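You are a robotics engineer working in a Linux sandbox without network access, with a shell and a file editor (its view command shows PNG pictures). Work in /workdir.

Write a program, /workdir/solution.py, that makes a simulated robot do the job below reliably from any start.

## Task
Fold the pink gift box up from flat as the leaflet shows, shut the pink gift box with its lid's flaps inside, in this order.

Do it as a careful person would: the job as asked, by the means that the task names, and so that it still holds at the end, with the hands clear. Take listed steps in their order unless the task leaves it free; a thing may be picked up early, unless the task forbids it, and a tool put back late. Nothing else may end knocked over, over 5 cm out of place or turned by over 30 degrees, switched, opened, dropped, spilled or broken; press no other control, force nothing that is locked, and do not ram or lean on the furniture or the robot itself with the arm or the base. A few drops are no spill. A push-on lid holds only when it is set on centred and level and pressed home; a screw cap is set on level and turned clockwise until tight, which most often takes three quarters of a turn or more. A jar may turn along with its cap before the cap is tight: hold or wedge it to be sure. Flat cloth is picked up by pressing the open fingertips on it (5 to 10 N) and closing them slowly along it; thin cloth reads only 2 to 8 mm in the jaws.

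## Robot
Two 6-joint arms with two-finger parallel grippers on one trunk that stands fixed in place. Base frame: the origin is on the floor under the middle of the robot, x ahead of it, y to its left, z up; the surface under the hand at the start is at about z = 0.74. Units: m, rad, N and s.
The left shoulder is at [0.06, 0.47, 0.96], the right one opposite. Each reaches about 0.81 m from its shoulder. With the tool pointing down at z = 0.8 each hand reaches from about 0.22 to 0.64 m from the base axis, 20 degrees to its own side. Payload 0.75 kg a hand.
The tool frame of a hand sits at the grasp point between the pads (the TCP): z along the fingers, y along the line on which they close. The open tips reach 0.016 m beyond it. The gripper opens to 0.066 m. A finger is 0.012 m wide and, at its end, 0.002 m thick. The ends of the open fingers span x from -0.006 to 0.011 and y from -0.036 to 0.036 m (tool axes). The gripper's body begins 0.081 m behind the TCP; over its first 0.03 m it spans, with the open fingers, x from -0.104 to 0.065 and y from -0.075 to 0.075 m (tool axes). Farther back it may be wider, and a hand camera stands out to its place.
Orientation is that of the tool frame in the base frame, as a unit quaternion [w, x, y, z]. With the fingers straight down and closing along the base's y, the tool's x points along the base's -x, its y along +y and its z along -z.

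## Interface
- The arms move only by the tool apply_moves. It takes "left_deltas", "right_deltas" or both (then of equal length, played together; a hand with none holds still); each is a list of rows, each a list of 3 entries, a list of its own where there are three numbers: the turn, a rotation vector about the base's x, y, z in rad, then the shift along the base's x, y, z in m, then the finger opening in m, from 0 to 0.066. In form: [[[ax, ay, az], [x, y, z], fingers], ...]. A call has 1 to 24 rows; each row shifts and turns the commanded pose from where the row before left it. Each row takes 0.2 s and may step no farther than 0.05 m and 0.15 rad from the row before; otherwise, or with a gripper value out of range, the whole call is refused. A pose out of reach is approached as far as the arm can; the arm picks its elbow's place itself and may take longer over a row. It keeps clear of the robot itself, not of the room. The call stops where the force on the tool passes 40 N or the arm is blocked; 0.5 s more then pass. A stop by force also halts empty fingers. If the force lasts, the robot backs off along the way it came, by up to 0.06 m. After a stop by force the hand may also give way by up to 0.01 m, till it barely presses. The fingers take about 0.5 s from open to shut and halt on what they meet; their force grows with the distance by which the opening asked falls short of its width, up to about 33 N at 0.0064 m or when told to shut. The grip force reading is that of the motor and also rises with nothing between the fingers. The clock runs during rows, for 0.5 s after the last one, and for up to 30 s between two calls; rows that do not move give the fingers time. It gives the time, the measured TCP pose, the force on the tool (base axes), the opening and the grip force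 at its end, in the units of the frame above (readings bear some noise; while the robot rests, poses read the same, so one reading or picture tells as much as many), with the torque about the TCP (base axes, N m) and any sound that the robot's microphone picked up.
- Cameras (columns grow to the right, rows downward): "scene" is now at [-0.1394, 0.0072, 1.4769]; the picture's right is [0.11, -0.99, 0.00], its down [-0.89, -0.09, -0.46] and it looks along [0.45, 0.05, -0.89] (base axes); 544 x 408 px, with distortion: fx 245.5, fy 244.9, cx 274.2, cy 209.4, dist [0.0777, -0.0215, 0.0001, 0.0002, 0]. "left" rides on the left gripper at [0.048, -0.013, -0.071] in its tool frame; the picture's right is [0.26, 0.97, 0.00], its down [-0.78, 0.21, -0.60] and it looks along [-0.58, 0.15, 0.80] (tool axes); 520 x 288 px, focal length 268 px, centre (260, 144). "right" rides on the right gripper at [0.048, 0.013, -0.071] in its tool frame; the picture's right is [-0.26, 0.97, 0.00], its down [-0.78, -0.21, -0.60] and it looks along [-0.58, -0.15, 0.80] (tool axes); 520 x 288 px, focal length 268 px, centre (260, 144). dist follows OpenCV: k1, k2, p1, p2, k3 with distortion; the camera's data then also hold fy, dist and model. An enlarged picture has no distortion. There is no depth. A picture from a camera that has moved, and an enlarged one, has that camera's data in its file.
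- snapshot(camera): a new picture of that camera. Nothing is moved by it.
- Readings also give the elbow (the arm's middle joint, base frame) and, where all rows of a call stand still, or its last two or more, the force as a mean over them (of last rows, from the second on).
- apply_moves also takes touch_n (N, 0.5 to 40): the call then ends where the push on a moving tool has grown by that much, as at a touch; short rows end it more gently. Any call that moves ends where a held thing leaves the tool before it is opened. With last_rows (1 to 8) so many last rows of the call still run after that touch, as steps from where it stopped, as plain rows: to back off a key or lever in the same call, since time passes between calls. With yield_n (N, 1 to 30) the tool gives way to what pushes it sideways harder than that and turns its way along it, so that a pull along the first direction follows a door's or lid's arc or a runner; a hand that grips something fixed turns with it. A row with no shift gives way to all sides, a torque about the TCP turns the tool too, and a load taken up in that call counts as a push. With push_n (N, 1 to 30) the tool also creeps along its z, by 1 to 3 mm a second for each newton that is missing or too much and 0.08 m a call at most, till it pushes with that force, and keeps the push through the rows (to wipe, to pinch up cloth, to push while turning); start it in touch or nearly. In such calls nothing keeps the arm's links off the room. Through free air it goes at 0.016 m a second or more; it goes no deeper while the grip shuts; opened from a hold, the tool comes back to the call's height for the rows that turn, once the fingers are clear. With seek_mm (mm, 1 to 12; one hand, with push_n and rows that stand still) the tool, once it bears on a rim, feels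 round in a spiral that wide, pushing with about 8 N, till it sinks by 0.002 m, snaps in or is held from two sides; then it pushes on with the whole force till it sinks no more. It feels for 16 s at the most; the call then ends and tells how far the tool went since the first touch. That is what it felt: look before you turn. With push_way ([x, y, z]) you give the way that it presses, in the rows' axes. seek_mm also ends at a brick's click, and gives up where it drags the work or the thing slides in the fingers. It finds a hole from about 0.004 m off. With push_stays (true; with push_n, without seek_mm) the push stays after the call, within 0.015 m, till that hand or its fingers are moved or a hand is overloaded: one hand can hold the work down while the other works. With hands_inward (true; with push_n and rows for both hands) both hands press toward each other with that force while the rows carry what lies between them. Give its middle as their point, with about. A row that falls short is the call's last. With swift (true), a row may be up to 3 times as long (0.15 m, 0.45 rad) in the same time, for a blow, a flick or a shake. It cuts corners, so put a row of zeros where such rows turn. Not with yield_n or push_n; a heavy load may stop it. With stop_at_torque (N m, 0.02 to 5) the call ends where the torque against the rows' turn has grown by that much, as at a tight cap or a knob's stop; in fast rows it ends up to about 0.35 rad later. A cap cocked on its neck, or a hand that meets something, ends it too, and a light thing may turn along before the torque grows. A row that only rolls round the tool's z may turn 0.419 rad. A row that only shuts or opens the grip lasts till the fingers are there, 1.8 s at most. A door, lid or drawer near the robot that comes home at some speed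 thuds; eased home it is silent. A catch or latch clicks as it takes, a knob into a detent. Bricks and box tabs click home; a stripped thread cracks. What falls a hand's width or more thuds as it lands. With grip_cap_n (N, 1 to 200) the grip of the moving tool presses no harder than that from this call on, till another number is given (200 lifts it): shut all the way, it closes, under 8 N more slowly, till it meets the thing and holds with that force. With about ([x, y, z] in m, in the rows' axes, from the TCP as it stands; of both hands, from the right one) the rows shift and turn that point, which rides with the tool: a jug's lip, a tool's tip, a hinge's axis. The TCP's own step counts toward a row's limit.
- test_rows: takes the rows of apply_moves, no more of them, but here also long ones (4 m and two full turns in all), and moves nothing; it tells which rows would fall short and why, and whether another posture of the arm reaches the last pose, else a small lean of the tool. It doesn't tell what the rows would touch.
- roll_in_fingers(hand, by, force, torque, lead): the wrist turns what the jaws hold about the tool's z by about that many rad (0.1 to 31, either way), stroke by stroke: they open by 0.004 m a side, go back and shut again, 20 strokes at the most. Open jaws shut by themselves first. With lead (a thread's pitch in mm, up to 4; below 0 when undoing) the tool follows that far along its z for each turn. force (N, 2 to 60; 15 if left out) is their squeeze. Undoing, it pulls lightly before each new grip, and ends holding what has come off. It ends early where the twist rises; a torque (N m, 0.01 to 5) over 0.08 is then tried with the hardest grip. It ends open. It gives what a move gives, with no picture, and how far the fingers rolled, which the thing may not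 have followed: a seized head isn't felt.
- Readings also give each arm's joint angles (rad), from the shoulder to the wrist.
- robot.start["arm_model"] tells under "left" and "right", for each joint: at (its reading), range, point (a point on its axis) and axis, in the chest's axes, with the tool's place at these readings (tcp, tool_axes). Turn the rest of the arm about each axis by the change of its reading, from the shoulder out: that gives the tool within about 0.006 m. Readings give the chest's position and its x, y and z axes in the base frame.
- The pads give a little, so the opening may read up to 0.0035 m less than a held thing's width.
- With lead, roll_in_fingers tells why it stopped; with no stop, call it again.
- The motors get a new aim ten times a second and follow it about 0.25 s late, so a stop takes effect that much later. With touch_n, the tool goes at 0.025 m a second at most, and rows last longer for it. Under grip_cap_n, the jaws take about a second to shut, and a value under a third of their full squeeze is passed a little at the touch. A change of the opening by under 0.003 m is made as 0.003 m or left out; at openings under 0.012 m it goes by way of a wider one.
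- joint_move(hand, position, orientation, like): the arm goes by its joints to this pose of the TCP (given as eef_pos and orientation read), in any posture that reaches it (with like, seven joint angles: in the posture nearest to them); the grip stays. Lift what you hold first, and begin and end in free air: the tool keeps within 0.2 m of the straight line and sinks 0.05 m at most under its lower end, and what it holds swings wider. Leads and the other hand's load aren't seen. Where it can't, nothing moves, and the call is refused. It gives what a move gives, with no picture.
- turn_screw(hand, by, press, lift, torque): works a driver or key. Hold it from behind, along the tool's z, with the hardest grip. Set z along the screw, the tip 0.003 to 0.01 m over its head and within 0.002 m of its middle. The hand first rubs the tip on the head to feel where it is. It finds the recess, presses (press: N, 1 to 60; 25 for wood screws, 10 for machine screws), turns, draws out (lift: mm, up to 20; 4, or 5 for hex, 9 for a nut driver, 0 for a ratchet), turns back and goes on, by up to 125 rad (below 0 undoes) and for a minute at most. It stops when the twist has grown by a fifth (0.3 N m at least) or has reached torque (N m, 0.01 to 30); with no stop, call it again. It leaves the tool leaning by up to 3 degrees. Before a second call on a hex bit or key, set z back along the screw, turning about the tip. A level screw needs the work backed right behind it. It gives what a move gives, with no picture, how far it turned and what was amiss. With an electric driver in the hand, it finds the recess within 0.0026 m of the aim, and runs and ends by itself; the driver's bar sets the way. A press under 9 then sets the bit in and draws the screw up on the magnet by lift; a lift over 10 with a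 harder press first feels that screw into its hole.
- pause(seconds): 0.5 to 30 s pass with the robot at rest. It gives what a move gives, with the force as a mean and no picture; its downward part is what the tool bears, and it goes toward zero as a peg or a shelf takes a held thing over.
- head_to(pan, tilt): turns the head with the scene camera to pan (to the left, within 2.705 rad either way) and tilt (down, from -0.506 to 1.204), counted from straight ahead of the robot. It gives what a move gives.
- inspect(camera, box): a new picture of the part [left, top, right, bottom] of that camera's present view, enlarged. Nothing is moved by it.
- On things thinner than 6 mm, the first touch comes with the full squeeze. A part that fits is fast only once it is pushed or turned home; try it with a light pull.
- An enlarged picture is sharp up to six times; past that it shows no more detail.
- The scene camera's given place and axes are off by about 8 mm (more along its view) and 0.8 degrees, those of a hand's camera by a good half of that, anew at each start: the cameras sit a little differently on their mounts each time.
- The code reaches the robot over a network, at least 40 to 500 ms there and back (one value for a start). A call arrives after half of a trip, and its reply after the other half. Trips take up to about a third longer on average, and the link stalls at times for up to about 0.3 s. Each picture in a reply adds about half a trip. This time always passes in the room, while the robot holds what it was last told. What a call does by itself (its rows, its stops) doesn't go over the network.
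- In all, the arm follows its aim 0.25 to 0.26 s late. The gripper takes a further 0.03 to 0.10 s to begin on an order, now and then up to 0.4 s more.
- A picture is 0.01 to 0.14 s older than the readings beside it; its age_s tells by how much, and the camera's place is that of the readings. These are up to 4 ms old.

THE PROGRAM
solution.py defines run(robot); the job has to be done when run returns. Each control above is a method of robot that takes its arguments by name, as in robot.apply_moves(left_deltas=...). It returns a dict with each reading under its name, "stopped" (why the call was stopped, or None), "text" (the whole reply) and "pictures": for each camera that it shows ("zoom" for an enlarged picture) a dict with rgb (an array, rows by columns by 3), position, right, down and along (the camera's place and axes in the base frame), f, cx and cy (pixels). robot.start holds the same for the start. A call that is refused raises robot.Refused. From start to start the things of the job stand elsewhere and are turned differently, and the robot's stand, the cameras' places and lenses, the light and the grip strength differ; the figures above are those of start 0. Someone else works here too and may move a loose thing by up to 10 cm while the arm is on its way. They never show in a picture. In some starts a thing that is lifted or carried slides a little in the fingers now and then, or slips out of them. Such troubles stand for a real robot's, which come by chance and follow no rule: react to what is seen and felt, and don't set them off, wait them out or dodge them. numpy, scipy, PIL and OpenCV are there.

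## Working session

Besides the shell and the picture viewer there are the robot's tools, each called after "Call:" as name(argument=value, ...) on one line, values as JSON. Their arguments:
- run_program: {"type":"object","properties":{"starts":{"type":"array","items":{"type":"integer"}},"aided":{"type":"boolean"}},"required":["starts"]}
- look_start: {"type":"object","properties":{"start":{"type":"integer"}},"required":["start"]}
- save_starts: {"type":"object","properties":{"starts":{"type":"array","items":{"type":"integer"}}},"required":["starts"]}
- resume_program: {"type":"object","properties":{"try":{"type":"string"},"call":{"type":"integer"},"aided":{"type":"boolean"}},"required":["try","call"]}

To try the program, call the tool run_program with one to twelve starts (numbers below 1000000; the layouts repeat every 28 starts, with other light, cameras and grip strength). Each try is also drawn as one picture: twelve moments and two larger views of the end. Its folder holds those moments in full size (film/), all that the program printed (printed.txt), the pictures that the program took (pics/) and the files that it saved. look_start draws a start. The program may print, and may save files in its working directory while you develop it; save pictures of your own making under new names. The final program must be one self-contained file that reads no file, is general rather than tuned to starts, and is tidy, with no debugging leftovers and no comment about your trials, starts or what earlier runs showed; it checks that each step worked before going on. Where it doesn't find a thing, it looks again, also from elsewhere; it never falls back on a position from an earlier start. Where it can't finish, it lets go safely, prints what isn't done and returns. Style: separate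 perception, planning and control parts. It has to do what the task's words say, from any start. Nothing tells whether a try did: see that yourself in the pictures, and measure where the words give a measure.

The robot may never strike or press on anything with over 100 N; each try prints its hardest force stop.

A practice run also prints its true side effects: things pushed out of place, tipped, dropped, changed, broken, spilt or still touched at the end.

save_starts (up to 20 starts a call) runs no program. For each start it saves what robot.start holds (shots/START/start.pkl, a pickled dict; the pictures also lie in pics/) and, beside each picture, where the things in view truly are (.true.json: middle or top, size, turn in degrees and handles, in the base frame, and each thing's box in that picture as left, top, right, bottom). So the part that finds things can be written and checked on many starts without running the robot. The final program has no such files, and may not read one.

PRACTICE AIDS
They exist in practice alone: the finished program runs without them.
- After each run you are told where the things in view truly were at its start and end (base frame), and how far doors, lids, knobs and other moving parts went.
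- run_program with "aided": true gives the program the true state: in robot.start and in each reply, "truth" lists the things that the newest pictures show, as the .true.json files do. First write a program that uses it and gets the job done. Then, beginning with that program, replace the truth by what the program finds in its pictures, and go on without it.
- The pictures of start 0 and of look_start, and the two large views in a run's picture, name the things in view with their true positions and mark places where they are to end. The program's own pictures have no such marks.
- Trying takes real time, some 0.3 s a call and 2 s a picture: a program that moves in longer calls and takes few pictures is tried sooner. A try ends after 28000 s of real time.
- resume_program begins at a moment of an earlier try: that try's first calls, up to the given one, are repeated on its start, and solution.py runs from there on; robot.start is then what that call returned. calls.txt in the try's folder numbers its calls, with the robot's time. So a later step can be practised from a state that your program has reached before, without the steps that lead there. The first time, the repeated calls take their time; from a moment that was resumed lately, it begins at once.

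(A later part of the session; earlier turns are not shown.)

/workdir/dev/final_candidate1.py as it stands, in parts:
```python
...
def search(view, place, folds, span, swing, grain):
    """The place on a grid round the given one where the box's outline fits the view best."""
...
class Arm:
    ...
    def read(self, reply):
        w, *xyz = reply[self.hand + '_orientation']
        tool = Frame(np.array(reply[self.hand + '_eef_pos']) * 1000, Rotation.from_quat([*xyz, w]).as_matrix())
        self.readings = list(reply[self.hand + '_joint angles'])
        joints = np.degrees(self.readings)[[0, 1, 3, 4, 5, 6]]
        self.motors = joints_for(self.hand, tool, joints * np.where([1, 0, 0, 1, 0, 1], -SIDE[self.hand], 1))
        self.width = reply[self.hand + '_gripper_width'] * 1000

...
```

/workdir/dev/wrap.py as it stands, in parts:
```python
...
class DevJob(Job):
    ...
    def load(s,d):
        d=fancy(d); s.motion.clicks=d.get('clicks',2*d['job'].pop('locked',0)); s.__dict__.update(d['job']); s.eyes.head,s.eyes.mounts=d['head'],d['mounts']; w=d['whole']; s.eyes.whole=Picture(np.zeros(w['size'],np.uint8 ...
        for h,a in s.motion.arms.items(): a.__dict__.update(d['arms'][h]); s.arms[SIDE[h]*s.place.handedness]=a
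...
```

View /workdir/runs/095_start101/film.png

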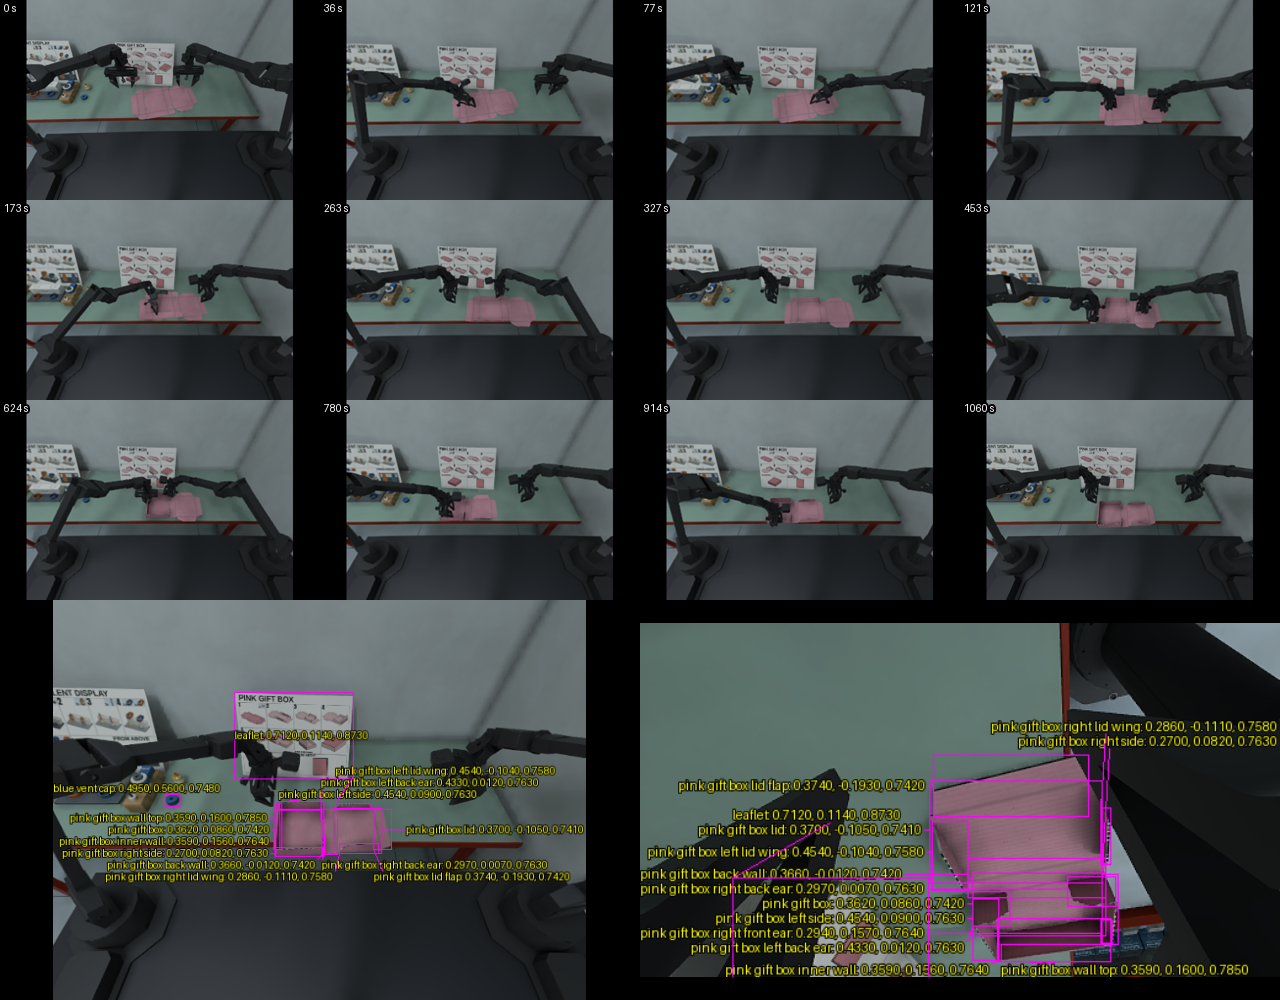

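```bash
cd /workdir; ls runs/095_start101 runs/095_start101/film; awk 'NR>=405' runs/095_start101/calls.txt | awk '{printf "%s:%s:%s ", $1,$2,substr($4,1,4); if (NF>4) printf "[%s] ", substr($0,index($0,$5),60)} END{print ""}'; ls runs/095_start101/pics | tail -150 | grep png | tr '\n' ' '
```

```text
runs/095_start101:
calls.txt
film
film.png
pics
printed.txt
solution.py

runs/095_start101/film:
00_0s.png
01_36s.png
02_77s.png
03_121s.png
04_173s.png
05_263s.png
06_327s.png
07_453s.png
08_624s.png
09_780s.png
10_914s.png
11_1060s.png
405:812.8:appl 406:815.4:appl 407:816.5:appl 408:818.3:appl 409:822.3:appl 410:827.9:appl 411:831.7:appl 412:833.3:appl 413:834.4:appl 414:837.3:appl 415:837.6:insp 416:838.2:snap 417:838.6:snap 418:845.7:appl 419:846.0:insp 420:847.7:appl 421:849.3:appl 422:851.3:appl 423:855.7:appl 424:858.3:appl 425:862.1:appl 426:864.1:appl 427:865.4:appl 428:868.0:appl 429:868.2:insp 430:868.8:snap 431:869.2:snap 432:875.9:appl 433:876.2:insp 434:877.9:appl 435:879.5:appl 436:881.5:appl 437:886.0:appl 438:888.6:appl 439:894.0:appl 440:896.0:appl 441:897.3:appl 442:899.7:appl 443:900.0:insp 444:900.6:snap 445:901.0:snap 446:906.8:appl 447:908.5:appl 448:908.8:insp 449:910.5:appl 450:912.3:appl 451:914.3:appl 452:916.5:appl 453:916.7:insp 454:918.5:appl 455:919.6:appl 456:922.2:appl 457:922.5:insp 458:927.2:appl 459:927.5:insp 460:929.2:appl 461:930.4:appl 462:931.8:appl 463:935.8:appl 464:936.0:insp 465:937.9:appl 466:939.5:appl 467:940.8:appl 468:942.2:appl 469:943.6:appl 470:945.0:appl 471:946.0:appl 472:947.0:join 473:948.0:join 474:952.1:appl 475:952.4:insp 476:953.0:snap 477:953.5:snap 478:962.5:appl 479:962.8:insp 480:964.6:appl 481:965.8:appl 482:967.2:appl 483:971.0:appl 484:971.3:insp 485:973.1:appl 486:974.9:appl 487:976.2:appl 488:977.7:appl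 489:979.1:appl 490:980.5:appl 491:981.6:appl 492:982.6:join 493:983.7:join 494:987.7:appl 495:988.0:insp 496:988.7:snap 497:989.0:snap 498:998.2:appl 499:998.5:insp 500:1000.2:appl 501:1001.4:appl 502:1002.8:appl 503:1006.8:appl 504:1007.0:insp 505:1008.8:appl 506:1010.2:appl 507:1011.6:appl 508:1013.0:appl 509:1014.5:appl 510:1015.8:appl 511:1017.0:appl 512:1018.1:join 513:1019.1:join 514:1023.2:appl 515:1023.4:insp 516:1024.1:snap 517:1024.5:snap 518:1033.4:appl 519:1033.7:insp 520:1035.5:appl 521:1036.7:appl 522:1038.1:appl 523:1041.9:appl 524:1042.2:insp 525:1044.0:appl 526:1045.5:appl 527:1046.9:appl 528:1048.2:appl 529:1049.7:appl 530:1051.0:appl 531:1052.0:appl 532:1053.0:join 533:1054.0:join 534:1058.1:appl 535:1058.3:insp 536:1059.0:snap 537:1059.3:snap 
238_zoom.png 240_zoom.png 246_zoom.png 259_zoom.png 260_right.png 261_left.png 263_zoom.png 270_zoom.png 284_zoom.png 285_right.png 286_left.png 289_zoom.png 294_zoom.png 298_zoom.png 301_zoom.png 306_zoom.png 319_zoom.png 320_right.png 321_left.png 323_zoom.png 329_zoom.png 339_zoom.png 345_zoom.png 364_zoom.png 383_zoom.png 384_right.png 385_left.png 389_zoom.png 394_zoom.png 398_zoom.png 400_zoom.png 405_zoom.png 415_zoom.png 429_zoom.png 430_right.png 431_left.png 434_zoom.png 439_zoom.png 443_zoom.png 445_zoom.png 450_zoom.png 465_zoom.png 466_right.png 467_left.png 469_zoom.png 480_zoom.png 481_right.png 482_left.png 484_zoom.png 494_zoom.png 495_right.png 496_left.png 499_zoom.png 505_zoom.png 509_zoom.png 511_zoom.png 516_zoom.png 527_zoom.png 528_right.png 529_left.png 532_zoom.png 537_zoom.png 548_zoom.png 549_right.png 550_left.png 552_zoom.png 557_zoom.png 569_zoom.png 570_right.png 571_left.png 573_zoom.png 578_zoom.png 589_zoom.png 590_right.png 591_left.png 
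```

```bash
cd /workdir && sed -n 1,263p src/c_planning.py
```

```text
# ======================================================================== planning

LID, FRONT = 1, -1  # the two ends of the box, and the hands that work at them
NEAR, FAR = -1, 1
FLANKS = {NEAR: 'near', FAR: 'far'}
ENDS = {FRONT: 'front', LID: 'back'}
RAKE = {NEAR: 18, FAR: 5}
SLANTS = range(0, 51, 5)
DOWN = np.diag([-1.0, 1.0, -1.0])
MID = CARD / 2
SHUT_WALL = 87  # the back wall's angle once the lid's wings have hooked in behind the ears
SPRUNG = 70  # a bend at the front wall's top that shows it has been rolled in before


class Pose(namedtuple('Pose', 'tip axes opening')):
    """A hand: the point midway between its fingertips, the tool's axes and the jaws' opening."""

    def shifted(self, by):
        return self._replace(tip=self.tip + by)

    def raised(self, by):
        return self.shifted(UP * by)

    def opened(self, opening):
        return self._replace(opening=opening)

    def carried(self, frame):
        return Pose(frame(self.tip), frame.axes @ self.axes * [1, frame.handedness, 1], self.opening)

    @property
    def tool(self):
        return Frame(self.tip - self.axes @ TIP, self.axes)


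def lean(toward, tilt, roll=0):
    """Tool axes: the fingers lean by tilt from straight down toward a heading; unrolled, the jaws are level."""
    return turn(UP, toward) @ turn(EY, -tilt) @ DOWN @ turn(UP, roll)


def finger_at(point, axes, opening, way):
    """The pose that has, of the two fingertips, the one farther along this way at the point."""
    return Pose(point - np.sign(axes[:, 1] @ way) * axes[:, 1] * opening / 2, axes, opening)


def resting_on(point, axes, overlap=0):
    """Shut fingers whose lower edge rests on a point, so far behind their tips."""
    downward = -np.sign(round(axes[2, 0], 3)) * axes[:, 0]
    return Pose(point + axes[:, 2] * overlap - downward * (TIP_HALF_WIDTH + 0.1 * overlap), axes, 0.0)


def trunk_room(arm, pose):
    return tool_frame(arm.hand, joints_for(arm.hand, pose.tool) - arm.offsets)(HAND_BODY)[:, 0].min() - TRUNK


def elbow_room(arm, poses):
    """The least margin, over these poses, from the joints' limits, a straight wrist, the table and the trunk."""
    joints, room = None, np.inf
    for pose in poses:
        joints = joints_for(arm.hand, pose.tool, joints)
        room = min(room, 2 * (67 - joints[1]), joints[2] - 29, joints[4] - 10, 115 - joints[4],
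                   160 - abs(joints[3]), 160 - abs(joints[5]),
                   pose.tool(HAND_BODY)[:, 2].min() - TABLE_Z - 12, trunk_room(arm, pose) + 3)
    return room


def first_in_reach(arm, place, options, plan):
    """The first option whose planned poses leave the arm room enough, else the one that leaves most."""
    best = []
    for option in options:
        best.append((elbow_room(arm, [pose.carried(place) for pose in plan(option)]), option))
        if best[-1][0] > 6:
            break
    return max(best, key=lambda entry: entry[0])[1]


def on_edge(toward, tilt, flank=FAR):
    """Leaning tool axes with one finger above the other, and the long side of the hand's body toward a flank."""
    return min((lean(toward, tilt, roll) for roll in (90, -90)), key=lambda axes: flank * axes[0, 0])


def leans(toward, tilt, flank):
    """Tool axes for a pressing hand, the wished-for ones first; with a flank, on edge toward it."""
    options = [(swing, other) for swing in range(-40, 41, 10) for other in range(15, 51, 5)]
    return [on_edge(toward + swing, other, flank) if flank else lean(toward + swing, other)
            for swing, other in sorted(options, key=lambda option: abs(option[0]) / 2 + abs(option[1] - tilt))]


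def polar(radius, angle, behind=0.0):
    """In a crease's cross-section (outward, up): a point of a panel at this angle, or so far behind it."""
    return np.array([radius * cos(angle) + behind * sin(angle), radius * sin(angle) - behind * cos(angle)])


class Crease(namedtuple('Crease', 'name hinge out width toward slant rake', defaults=(0, 0, 18))):
    """A spot on a crease at which a hand works, with its jaws across the crease.

    out: the way in which the panel lies when flat. The fingers lean along the crease, toward a
    heading, by slant. A tilt above zero tips the hand's body inward, over the box; to scoop the
    panel up, it is tipped outward by rake.
    """

    def at(self, spot):
        return self.hinge + self.out * spot[0] + UP * spot[1]

    def axes(self, tilt):
        return turn(np.cross(self.out, UP), tilt) @ lean(self.toward, self.slant)

    def outer_finger(self, spot, tilt, opening):
        return finger_at(self.at(spot), self.axes(tilt), opening, self.out)

    def inner_finger(self, spot, tilt, opening=0.0):
        return finger_at(self.at(spot), self.axes(tilt), opening, -self.out)

    def behind_edge(self, angle, tilt, depth, gap, opening=OPEN):
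        """The outer finger a gap outside the panel's edge, its tip so deep below that edge."""
        return self.outer_finger(polar(self.width, angle) + polar(-depth, 90 + tilt, MID + gap), tilt, opening)

    def grip(self, angle):
        return Pose(self.at(polar(18, angle)), self.axes(angle - 90), 0.0)

    def clamp(self, angle, pin=-42, depth=9):
        """The inner fingertip pins the card inside the crease; the outer finger holds the panel at this angle."""
        span = polar(self.width, angle, MID) - (pin, MID)
        opening = np.sqrt(max(span @ span - depth ** 2, 0))
        tilt = heading(span) - heading((opening, depth))
        if angle > 90 + tilt:
            span = polar(self.width - depth, angle, MID) - (pin, MID)
            tilt, opening = heading(span), length(span)
        return self.inner_finger((pin, MID), tilt, min(opening - 2, OPEN))

    def slants(self, choices=SLANTS):
        return [self._replace(slant=slant) for slant in sorted(choices, key=lambda slant: abs(slant - self.slant))]


def side_crease(flank, y, hand):
    hinge = np.array([flank * HALF_X, y, MID])
    return Crease(FLANKS[flank] + ' side', hinge, flank * EX, 43.5, -90 * hand, 20, RAKE[flank])


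def side_holds(flank, y, hand, slant=20):
    """Ways to hold an upright side wall; the more the hand leans, the higher it grips, to clear the box's end."""
    gap = EAR_Y - hand * y
    return [crease._replace(hinge=crease.at((0, np.clip(52 - gap * cos(crease.slant) / sin(crease.slant + 1), 0, 12))))
            for crease in side_crease(flank, y, hand)._replace(slant=slant).slants()]


def wing_crease(flank, y, hand):
    hinge = np.array([flank * LID_X, y, MID])
    return Crease(FLANKS[flank] + ' wing', hinge, flank * EX, 35.4, -90 * hand, 20, RAKE[flank])


def front_crease(x, y=-HALF_Y):
    return Crease('front wall', np.array([x, y, MID]), -EY, WALL)


FLAP_CREASE = Crease('flap', np.array([-58, LID_END, MID]), EY, FLAP)


def scoop_way(crease, start):
    """The poses that scoop a panel up with the outer finger: beside it, raising it, and closing on it."""
    tilt, angles = -crease.rake, np.linspace(start, 70, 8)
    upright = 90 + 0.8 * tilt
    if start < 14:
        depths, gap = crease.rake * (0.89 - angles / 360), 3.7 + 0.35 * crease.rake
    else:
        depths, gap = np.full(8, min(crease.width * sin(start) - 4.5, 16)), 10
    return (crease.behind_edge(start, tilt, depths[0], gap),
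            [crease.behind_edge(angle, tilt, depth, -2) for angle, depth in zip(angles, depths)],
            [crease.behind_edge(upright, upright - 90, 17, 0, opening) for opening in (OPEN, 50, 35, 20, 8)]
            + [crease.grip(upright)])


def hoist_way(crease, top):
    """Gripping a near panel, lift the card so that it tips over about the matching far crease."""
    span = 2 * abs(crease.hinge[0])
    return [crease.grip(90).shifted(span * np.array([1 - cos(angle), 0, sin(angle)]))
            for angle in np.linspace(0, top, 7)]


def ear_grip(flank, end, angle, flip):
    """The grip on an ear at this angle to its side wall, which is tipped outward a little as the ear goes round."""
    along = np.array([-flank * sin(angle), end * cos(angle), 0])
    across = flip * np.array([flank * cos(angle), end * sin(angle), 0])
    tipped = turn(EY, flank * 9 * abs(sin(angle)) ** 0.7)
    return Pose(np.array([flank * HALF_X, end * EAR_Y, 0]) + tipped @ (UP * 22 + along * 34),
                tipped @ np.c_[np.cross(across, -UP), across, -UP], 0.0)


def front_push(crease, wall, bend, tilt, opening):
    """The inner fingertip behind the inner wall, for this angle of the front wall and this bend at its top."""
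    return crease.inner_finger(polar(WALL, wall) + polar(35, wall + bend, MID), tilt, opening)


def front_way(crease, start, bend):
    """The poses that push the front wall upright, that bend its top over the ears, and that begin to roll it down.

    The inner finger pushes behind the inner wall; if that is bent away already, the outer one takes the front wall.
    """
    def outside(wall, tilt, opening):
        return crease.outer_finger(polar(30, wall, MID), tilt, opening)

    walls = np.linspace(start, 90, 4)
    if bend > SPRUNG:
        return ([outside(wall, -35, OPEN) for wall in walls], [outside(90, -35, 44), roll_over(crease, 34, 51, -27, 2)],
                [outside(92, -30, 42), outside(92, -10, 38), roll_over(crease, 32, 22, -6, -1)])
    bend = max(bend, 0)
    return ([front_push(crease, wall, bend, -30, 55) for wall in walls],
            [front_push(crease, 90, angle, -27, 55) for angle in np.linspace(bend, 78, 4)[1:]]
            + [front_push(crease, 89, 80, -27, 55)],
            [roll_over(crease, 37, 33, -22, 6), roll_over(crease, 32, 22, -16, 2)])


def roll_over(crease, inward, up, tilt, gap):
    """The inner fingertip at a spot on the inner wall, the outer one a gap off the front wall."""
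    return crease.inner_finger((-inward, up), tilt, min((inward + MID + gap) / cos(tilt), OPEN))


def wall_top():
    """Shut fingers that rest on the finished front wall."""
    return resting_on(np.array([0, -HALF_Y + 8, WALL + CARD]), lean(90, 50, 180), overlap=12)


def lid_point(wall, slope, along, above=MID):
    """A point over the lid's outer face; slope is the sum of the back wall's and the lid's angles."""
    y, z = polar(WALL, wall) + polar(along, slope, above)
    return np.array([0, HALF_Y + y, MID + z])


PROP = np.array([0, HALF_Y + MID, 27.5])


def under_lid(y, z):
    """The upper finger of the hand behind the box at this spot, the lower one clear of the table."""
    opening = np.clip((z - 58.5) * 2 / sin(70), 0, OPEN)
    return finger_at(np.array([0, y, z]), on_edge(-90, 70), opening, UP)


def lid_prop(tilt):
    """The lower finger against the upright back wall; the less the tilt, the farther the upper one bends the lid."""
    return finger_at(PROP, on_edge(-90, tilt), OPEN, -UP)


def flap_pinch(wall, slope, flap, radius=25):
    """One fingertip on the lid close to its end, the other on the flap."""
    upper = lid_point(wall, slope, LID_LENGTH - 20)
    span = upper - lid_point(wall, slope, LID_LENGTH, 0) - np.r_[0, polar(radius, slope + flap, MID)]
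    return finger_at(upper, on_edge(90, heading(span[1:])), min(length(span), OPEN), EY)


def lid_press(slope, tilt=5, opening=52):
    """One fingertip on the lid close to its end, the other beyond that end."""
    return finger_at(lid_point(SHUT_WALL, slope, LID_LENGTH - 20), on_edge(90, tilt), opening, EY)


def calibration_poses(hand):
    """Poses over the blank that tell the errors of an arm's joints apart."""
    side = SIDE[hand]
    return [Pose(np.array([x, side * y, TABLE_Z + z]), lean(-side * toward, tilt, side * roll), OPEN)
            for x, y, z, toward, tilt, roll in ((370, 170, 90, 0, 0, 0), (450, 130, 80, 0, -25, 0),
                                                (500, 70, 90, 90, 30, 0), (400, 120, 90, 90, 0, 0),
                                                (390, 20, 90, 90, 40, 0), (380, 100, 90, 90, 30, 90),
                                                (400, 30, 110, 90, 50, 180), (370, 130, 120, 90, 60, 100))]
```

```bash
cd /workdir && grep -H " cal " runs/*_start{17,45,73}/out.txt 2>/dev/null | cut -c1-150; python3 - <<'E'
import cv2,numpy as np
ims=[cv2.imread(f'/workdir/runs/095_start101/pics/{n}.png') for n in ('516_zoom','528_right')]
ims=[cv2.resize(i,(int(480*i.shape[1]/i.shape[0]),480),interpolation=cv2.INTER_CUBIC) for i in ims]
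cv2.imwrite('/tmp/m.png',np.hstack(ims))
E
grep -n "def table_edge" -A24 src/b_vision.py; grep -n -E "^[A-Z_, ]+ = " src/a_geometry.py
```

```text
runs/079_start17/out.txt:45 cal [-0.3 -0.1 -0.1  2.3  1.6 -4. ] [-0.9 -0.3  0.1  2.3  1.7  0. ] edge 316 451 48
runs/082_start45/out.txt:45 cal [-0.6 -0.2  0.5  2.2  0.9 -4.3] [-0.8 -0.3  0.1  2.4  1.7  0.4] edge 314 449 49
runs/086_start45/out.txt:47 cal [-0.6 -0.2  0.5  2.3  0.9 -4.2] [-0.8 -0.3  0.1  2.4  1.7  0.5] edge 314 449 49
runs/088_start73/out.txt:47 cal [-0.6 -0.2  0.5  2.3  0.9 -4.3] [-0.8 -0.3  0.1  2.4  1.7  0. ] edge 314 449 49
runs/091_start73/out.txt:47 cal [-0.6 -0.2  0.5  2.3  0.9 -4.3] [-0.8 -0.2  0.   2.4  1.7  0.1] edge 315 449 49
269:def table_edge(view, z):
270-    """How far ahead of the robot the table begins, from the upper border of its red rim."""
271-    rim = cv2.morphologyEx(view.rim.astype(np.uint8), cv2.MORPH_OPEN, np.ones((3, 9), np.uint8))
272-    columns = np.flatnonzero(rim.any(0))
273-    if len(columns) < 40:
274-        raise Mishap("the table's edge is not in sight")
275-    return float(np.median(view.on_level(np.c_[columns, rim.argmax(0)[columns] - 0.5], z)[:, 0]))
276-
277-
278-def fingertip_corners(views, hand):
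279-    """The four corners of the open fingertips, in the pictures of that hand's own camera."""
280-    grey = np.percentile([view.grey for view in views], 85, axis=0)
281-    zoom, width = 3, grey.shape[1]
282-    grey = cv2.resize(grey, None, fx=zoom, fy=zoom, interpolation=cv2.INTER_CUBIC)[:, ::SIDE[hand]]
283-    corners = []
284-    for (left, right, top, bottom), ways in (((110, 225, 20, 135), ((1, -1), (1, 0.3))),
285-                                             ((300, 410, 65, 175), ((0, -1), (-1, -0.1)))):
286-        part = grey[zoom * top:zoom * bottom, zoom * left:zoom * right]
287-        dark = part < 0.55 * np.percentile(part, 10) + 0.45 * np.percentile(part, 65)
288-        finger = largest_patch(cv2.morphologyEx(dark.astype(np.uint8), cv2.MORPH_OPEN, disc(2)))
289-        corners += [(finger[np.argsort(finger @ way)[-5:]].mean(0) - 1) / zoom + (left, top) for way in ways]
290-    return np.array(corners) if hand == LEFT else np.array(corners) * [-1, 1] + [width - 1, 0]
291-
292-
293-def camera_shift(hand, views, tool):
18:EX, EY, UP = np.eye(3)
19:ZERO = np.zeros(3)
20:TABLE_Z = 740.0
95:CARD = 3.0
96:HALF_X, HALF_Y, WALL = 91.5, 76.6, 43.0
97:EAR_Y, LID_X, LID_LENGTH, FLAP = 73.2, 87.0, 143.1, 35.0
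98:LID_START = HALF_Y + WALL
99:LID_END = LID_START + LID_LENGTH
153:PANELS = blank_panels()
154:FLAT = {panel.name: 0.0 for panel in PANELS}
167:LEFT, RIGHT = HANDS = 'left', 'right'
168:SIDE = {LEFT: 1, RIGHT: -1}
169:SHOULDER = {hand: np.array([60, 470 * SIDE[hand], 960.0]) for hand in HANDS}
170:UPPER_ARM, FOREARM, WRIST_TO_TOOL = np.array([59.55, 0, 300]), 300.0, 199.8
171:JOINTS = ((UP, ZERO), (EY, UPPER_ARM), (EY, UP * FOREARM), (UP, ZERO), (EY, ZERO), (UP, UP * WRIST_TO_TOOL))
172:LOWEST = np.array([-174, -103, 15, -171, -103, -171])
173:HIGHEST = np.array([174, 69, 177, 171, 124, 171])
174:TIP = np.array([3.5, 0, 16])  # the middle of the fingertips, in the tool's axes
175:TIP_HALF_WIDTH, OPEN = 4.9, 66.0
176:HAND_BODY = np.array([(x, side * y, z) for x, y in ((-104, 22), (0, 75), (65, 28)) for side in (-1, 1)
178:TRUNK = 177.0  # the robot lets no part of a hand come nearer than this x
```

View /tmp/m.png

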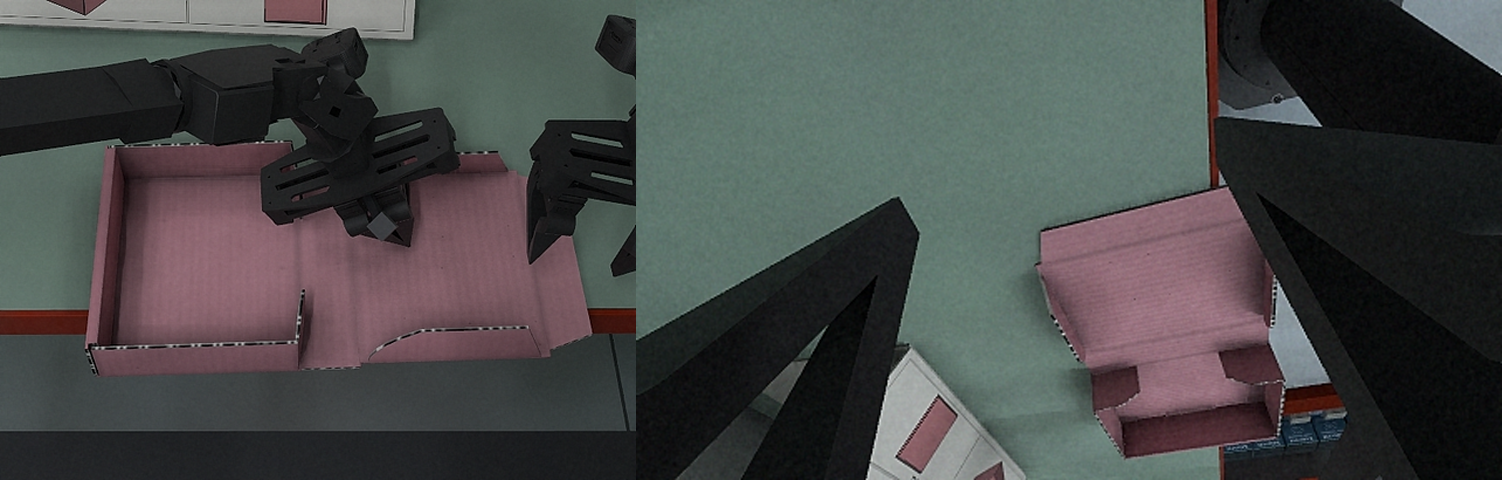

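```bash
cd /workdir && python3 - <<'E'
import pickle,numpy as np,glob,re
np.set_printoptions(precision=1,suppress=True,linewidth=220)
rows={'flap':[],'wings':[],'sides':[]}
for f in sorted(glob.glob('runs/0[89][1278]_start*/log.pkl')):
    if int(f[5:8])<87: continue
    out=open(f.replace('log.pkl','out.txt')).read(); m=re.search(r'edge (\d+)',out)
    if not m: continue
    edge=int(m.group(1)); L=pickle.load(open(f,'rb'))
    for key,task,Y,inward,lee in (('flap',"raising the lid's flap",298,36,0),('wings','raising the wings',176,88,17),('sides','raising the sides',-50,100,17)):
        E=[e for e in L if e['task']==task and e['name']=='inspect' and 'belief' in e]
        if len(E)<3: continue
        k=-3 if key!='flap' else -2
        o,a=E[k]['belief'][:2]; g=edge+inward+np.clip(310-edge,0,lee)
        rows[key].append((o[0]-g,(o+a[:,1]*Y)[0]-g,len(E)))
for k,v in rows.items():
    v=np.array(v); print(k,'mid',np.sort(v[:,0]).round(),'\n  spot',np.sort(v[:,1]).round(),'\n  looks',v[:,2].astype(int))
E
grep -n "'flap'" src/a_geometry.py; sed -n 100,152p src/a_geometry.py
```

```text
flap mid [-3. -3. -2. -1. -1. -1. -1. -1. -1. -1. -1. -1. -0.  0.  0.  0.  0.  0.  0.  0.  1.  1.  1.  1.  1.  1.  1.  1.  1.  2.  2.  2.  2.  2.  2.  3.  3.  3.  3.  3.] 
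  spot [-3. -3. -3. -2. -2. -2. -1. -1. -0. -0. -0.  0.  0.  0.  0.  0.  1.  1.  1.  2.  2.  3.  3.  3.  3.  3.  3.  4.  4.  4.  4.  4.  4.  4.  5.  5.  5.  5.  6.  7.] 
  looks [ 6  6  6  6  6  6  6  6  6  6  6  6  6  6 17  6  6 12  6  6  6  6  6  6  6  6  6  6  6  6  6  6  6  6  6  6  6  6  6  6]
wings mid [-5. -5. -5. -5. -4. -4. -4. -4. -4. -2. -1. -1. -0. -0. -0.  0.  0.  1.  1.  1.  1.  1.  1.  1.  1.  2.  2.  2.  2.  2.  2.  2.  2.  2.  3.  3.  3.  3.  4.  4.] 
  spot [-6. -6. -6. -5. -4. -4. -4. -4. -3. -3. -2. -1. -1. -0. -0. -0.  0.  0.  0.  0.  1.  1.  1.  1.  1.  1.  1.  2.  2.  2.  2.  3.  3.  3.  3.  3.  4.  4.  5.  6.] 
  looks [ 7  7  8  7  7  7  7  8  7  9  7  9  7  7  7 14  9  9 14 13  7  7  7  7  7  7 10  8  7  8  9  7  7  7  7  8  7  8  8  7]
sides mid [-5. -2. -2. -2. -1. -1. -0. -0. -0. -0. -0.  0.  1.  1.  1.  1.  1.  1.  1.  1.  1.  1.  1.  2.  2.  2.  2.  3.  3.  3.  4.  4.  4.  4.  4.  5.  5.  5.  6.  6.] 
  spot [-6. -4. -4. -3. -2. -2. -1. -0. -0. -0. -0. -0.  0.  0.  0.  0.  0.  1.  1.  1.  1.  1.  2.  2.  2.  3.  3.  3.  3.  4.  5.  5.  5.  5.  6.  6.  6.  7.  7.  8.] 
  looks [10  9 10  9  9  9 15  9 10 14  8  8 14 15  9  9 16 15  8 10  8  9  8  9  8 16 15  8  8 10  9 10  8  8  8 15 22  8 10  8]
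133:        Panel('flap', 'lid', band(82.2, LID_END, 70.6, LID_END + FLAP))]


class Panel:
    """A convex piece of card. Its outline, on the flat blank, begins with its own crease."""

    def __init__(self, name, parent, outline, creases=(0,)):
        self.name, self.parent = name, parent
        corners = np.c_[np.array(outline, float), np.zeros(len(outline))]
        sides = np.roll(corners, -1, 0) - corners
        ways = sides / np.linalg.norm(sides, axis=1)[:, None]
        normals = np.cross(ways, UP)
        normals *= np.sign(normals[0] @ (corners[0] - corners.mean(0)))
        self.hinge, self.axis = corners[0] + UP * CARD / 2, np.cross(UP, normals[0])
        self.planes = np.vstack([normals, UP, -UP])
        self.offsets = np.r_[(normals * corners).sum(1), CARD, 0]
        self.pink = np.array([k in creases for k in range(len(corners))] + [True, True])
        marks = [(corner + side * (k + 0.5) / n + UP * z, way)
                 for corner, side, way in zip(corners, sides, ways)
                 for n in [max(1, round(length(side) / 5))] for k in range(n) for z in (0, CARD)]
        self.marks, self.ways = (np.array(column) for column in zip(*marks))


def blank_panels():
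    def band(x0, y0, x1, y1):
        return [(-x0, y0), (x0, y0), (x1, y1), (-x1, y1)]

    panels = [
        Panel('base', None, band(HALF_X, -HALF_Y, HALF_X, HALF_Y), (0, 1, 2, 3)),
        Panel('front wall', 'base', band(93.3, -HALF_Y, 93.3, -119.6), (0, 2)),
        Panel('wall top', 'front wall', band(89.3, -119.6, 89.3, -126.4), (0, 2)),
        Panel('inner wall', 'wall top', band(89.3, -126.4, 86.5, -167.3)),
        Panel('back wall', 'base', band(92, HALF_Y, 92, LID_START), (0, 2)),
        Panel('lid', 'back wall', band(LID_X, LID_START, LID_X, LID_END), (0, 1, 2, 3)),
        Panel('flap', 'lid', band(82.2, LID_END, 70.6, LID_END + FLAP))]
    for which, sign in (('near', -1), ('far', 1)):
        def placed(*outline):
            return [(sign * x, y) for x, y in outline]

        side = which + ' side'
        panels += [
            Panel(side, 'base', placed((HALF_X, -EAR_Y), (HALF_X, EAR_Y), (135, EAR_Y),
                                       (135, -EAR_Y)), (0, 1, 3)),
            Panel(which + ' front ear', side, placed((94.8, -EAR_Y), (133.2, -EAR_Y), (133.2, -109),
                                                     (123.3, -128.8), (94.8, -128.8))),
            Panel(which + ' back ear', side, placed((94.8, EAR_Y), (133.2, EAR_Y), (133.2, 104.5),
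                                                    (123.3, 124), (94.8, 124))),
            Panel(which + ' tab', 'inner wall', placed((33, -167.3), (68.5, -167.3), (65.5, -170.3),
                                                       (35.5, -170.3))),
            Panel(which + ' wing', 'lid', placed((LID_X, 126.8), (LID_X, 256.5), (122.4, 243), (122.4, 163),
                                                 (108, 140), (101.6, 133), (94, 128)))]
    return panels
```

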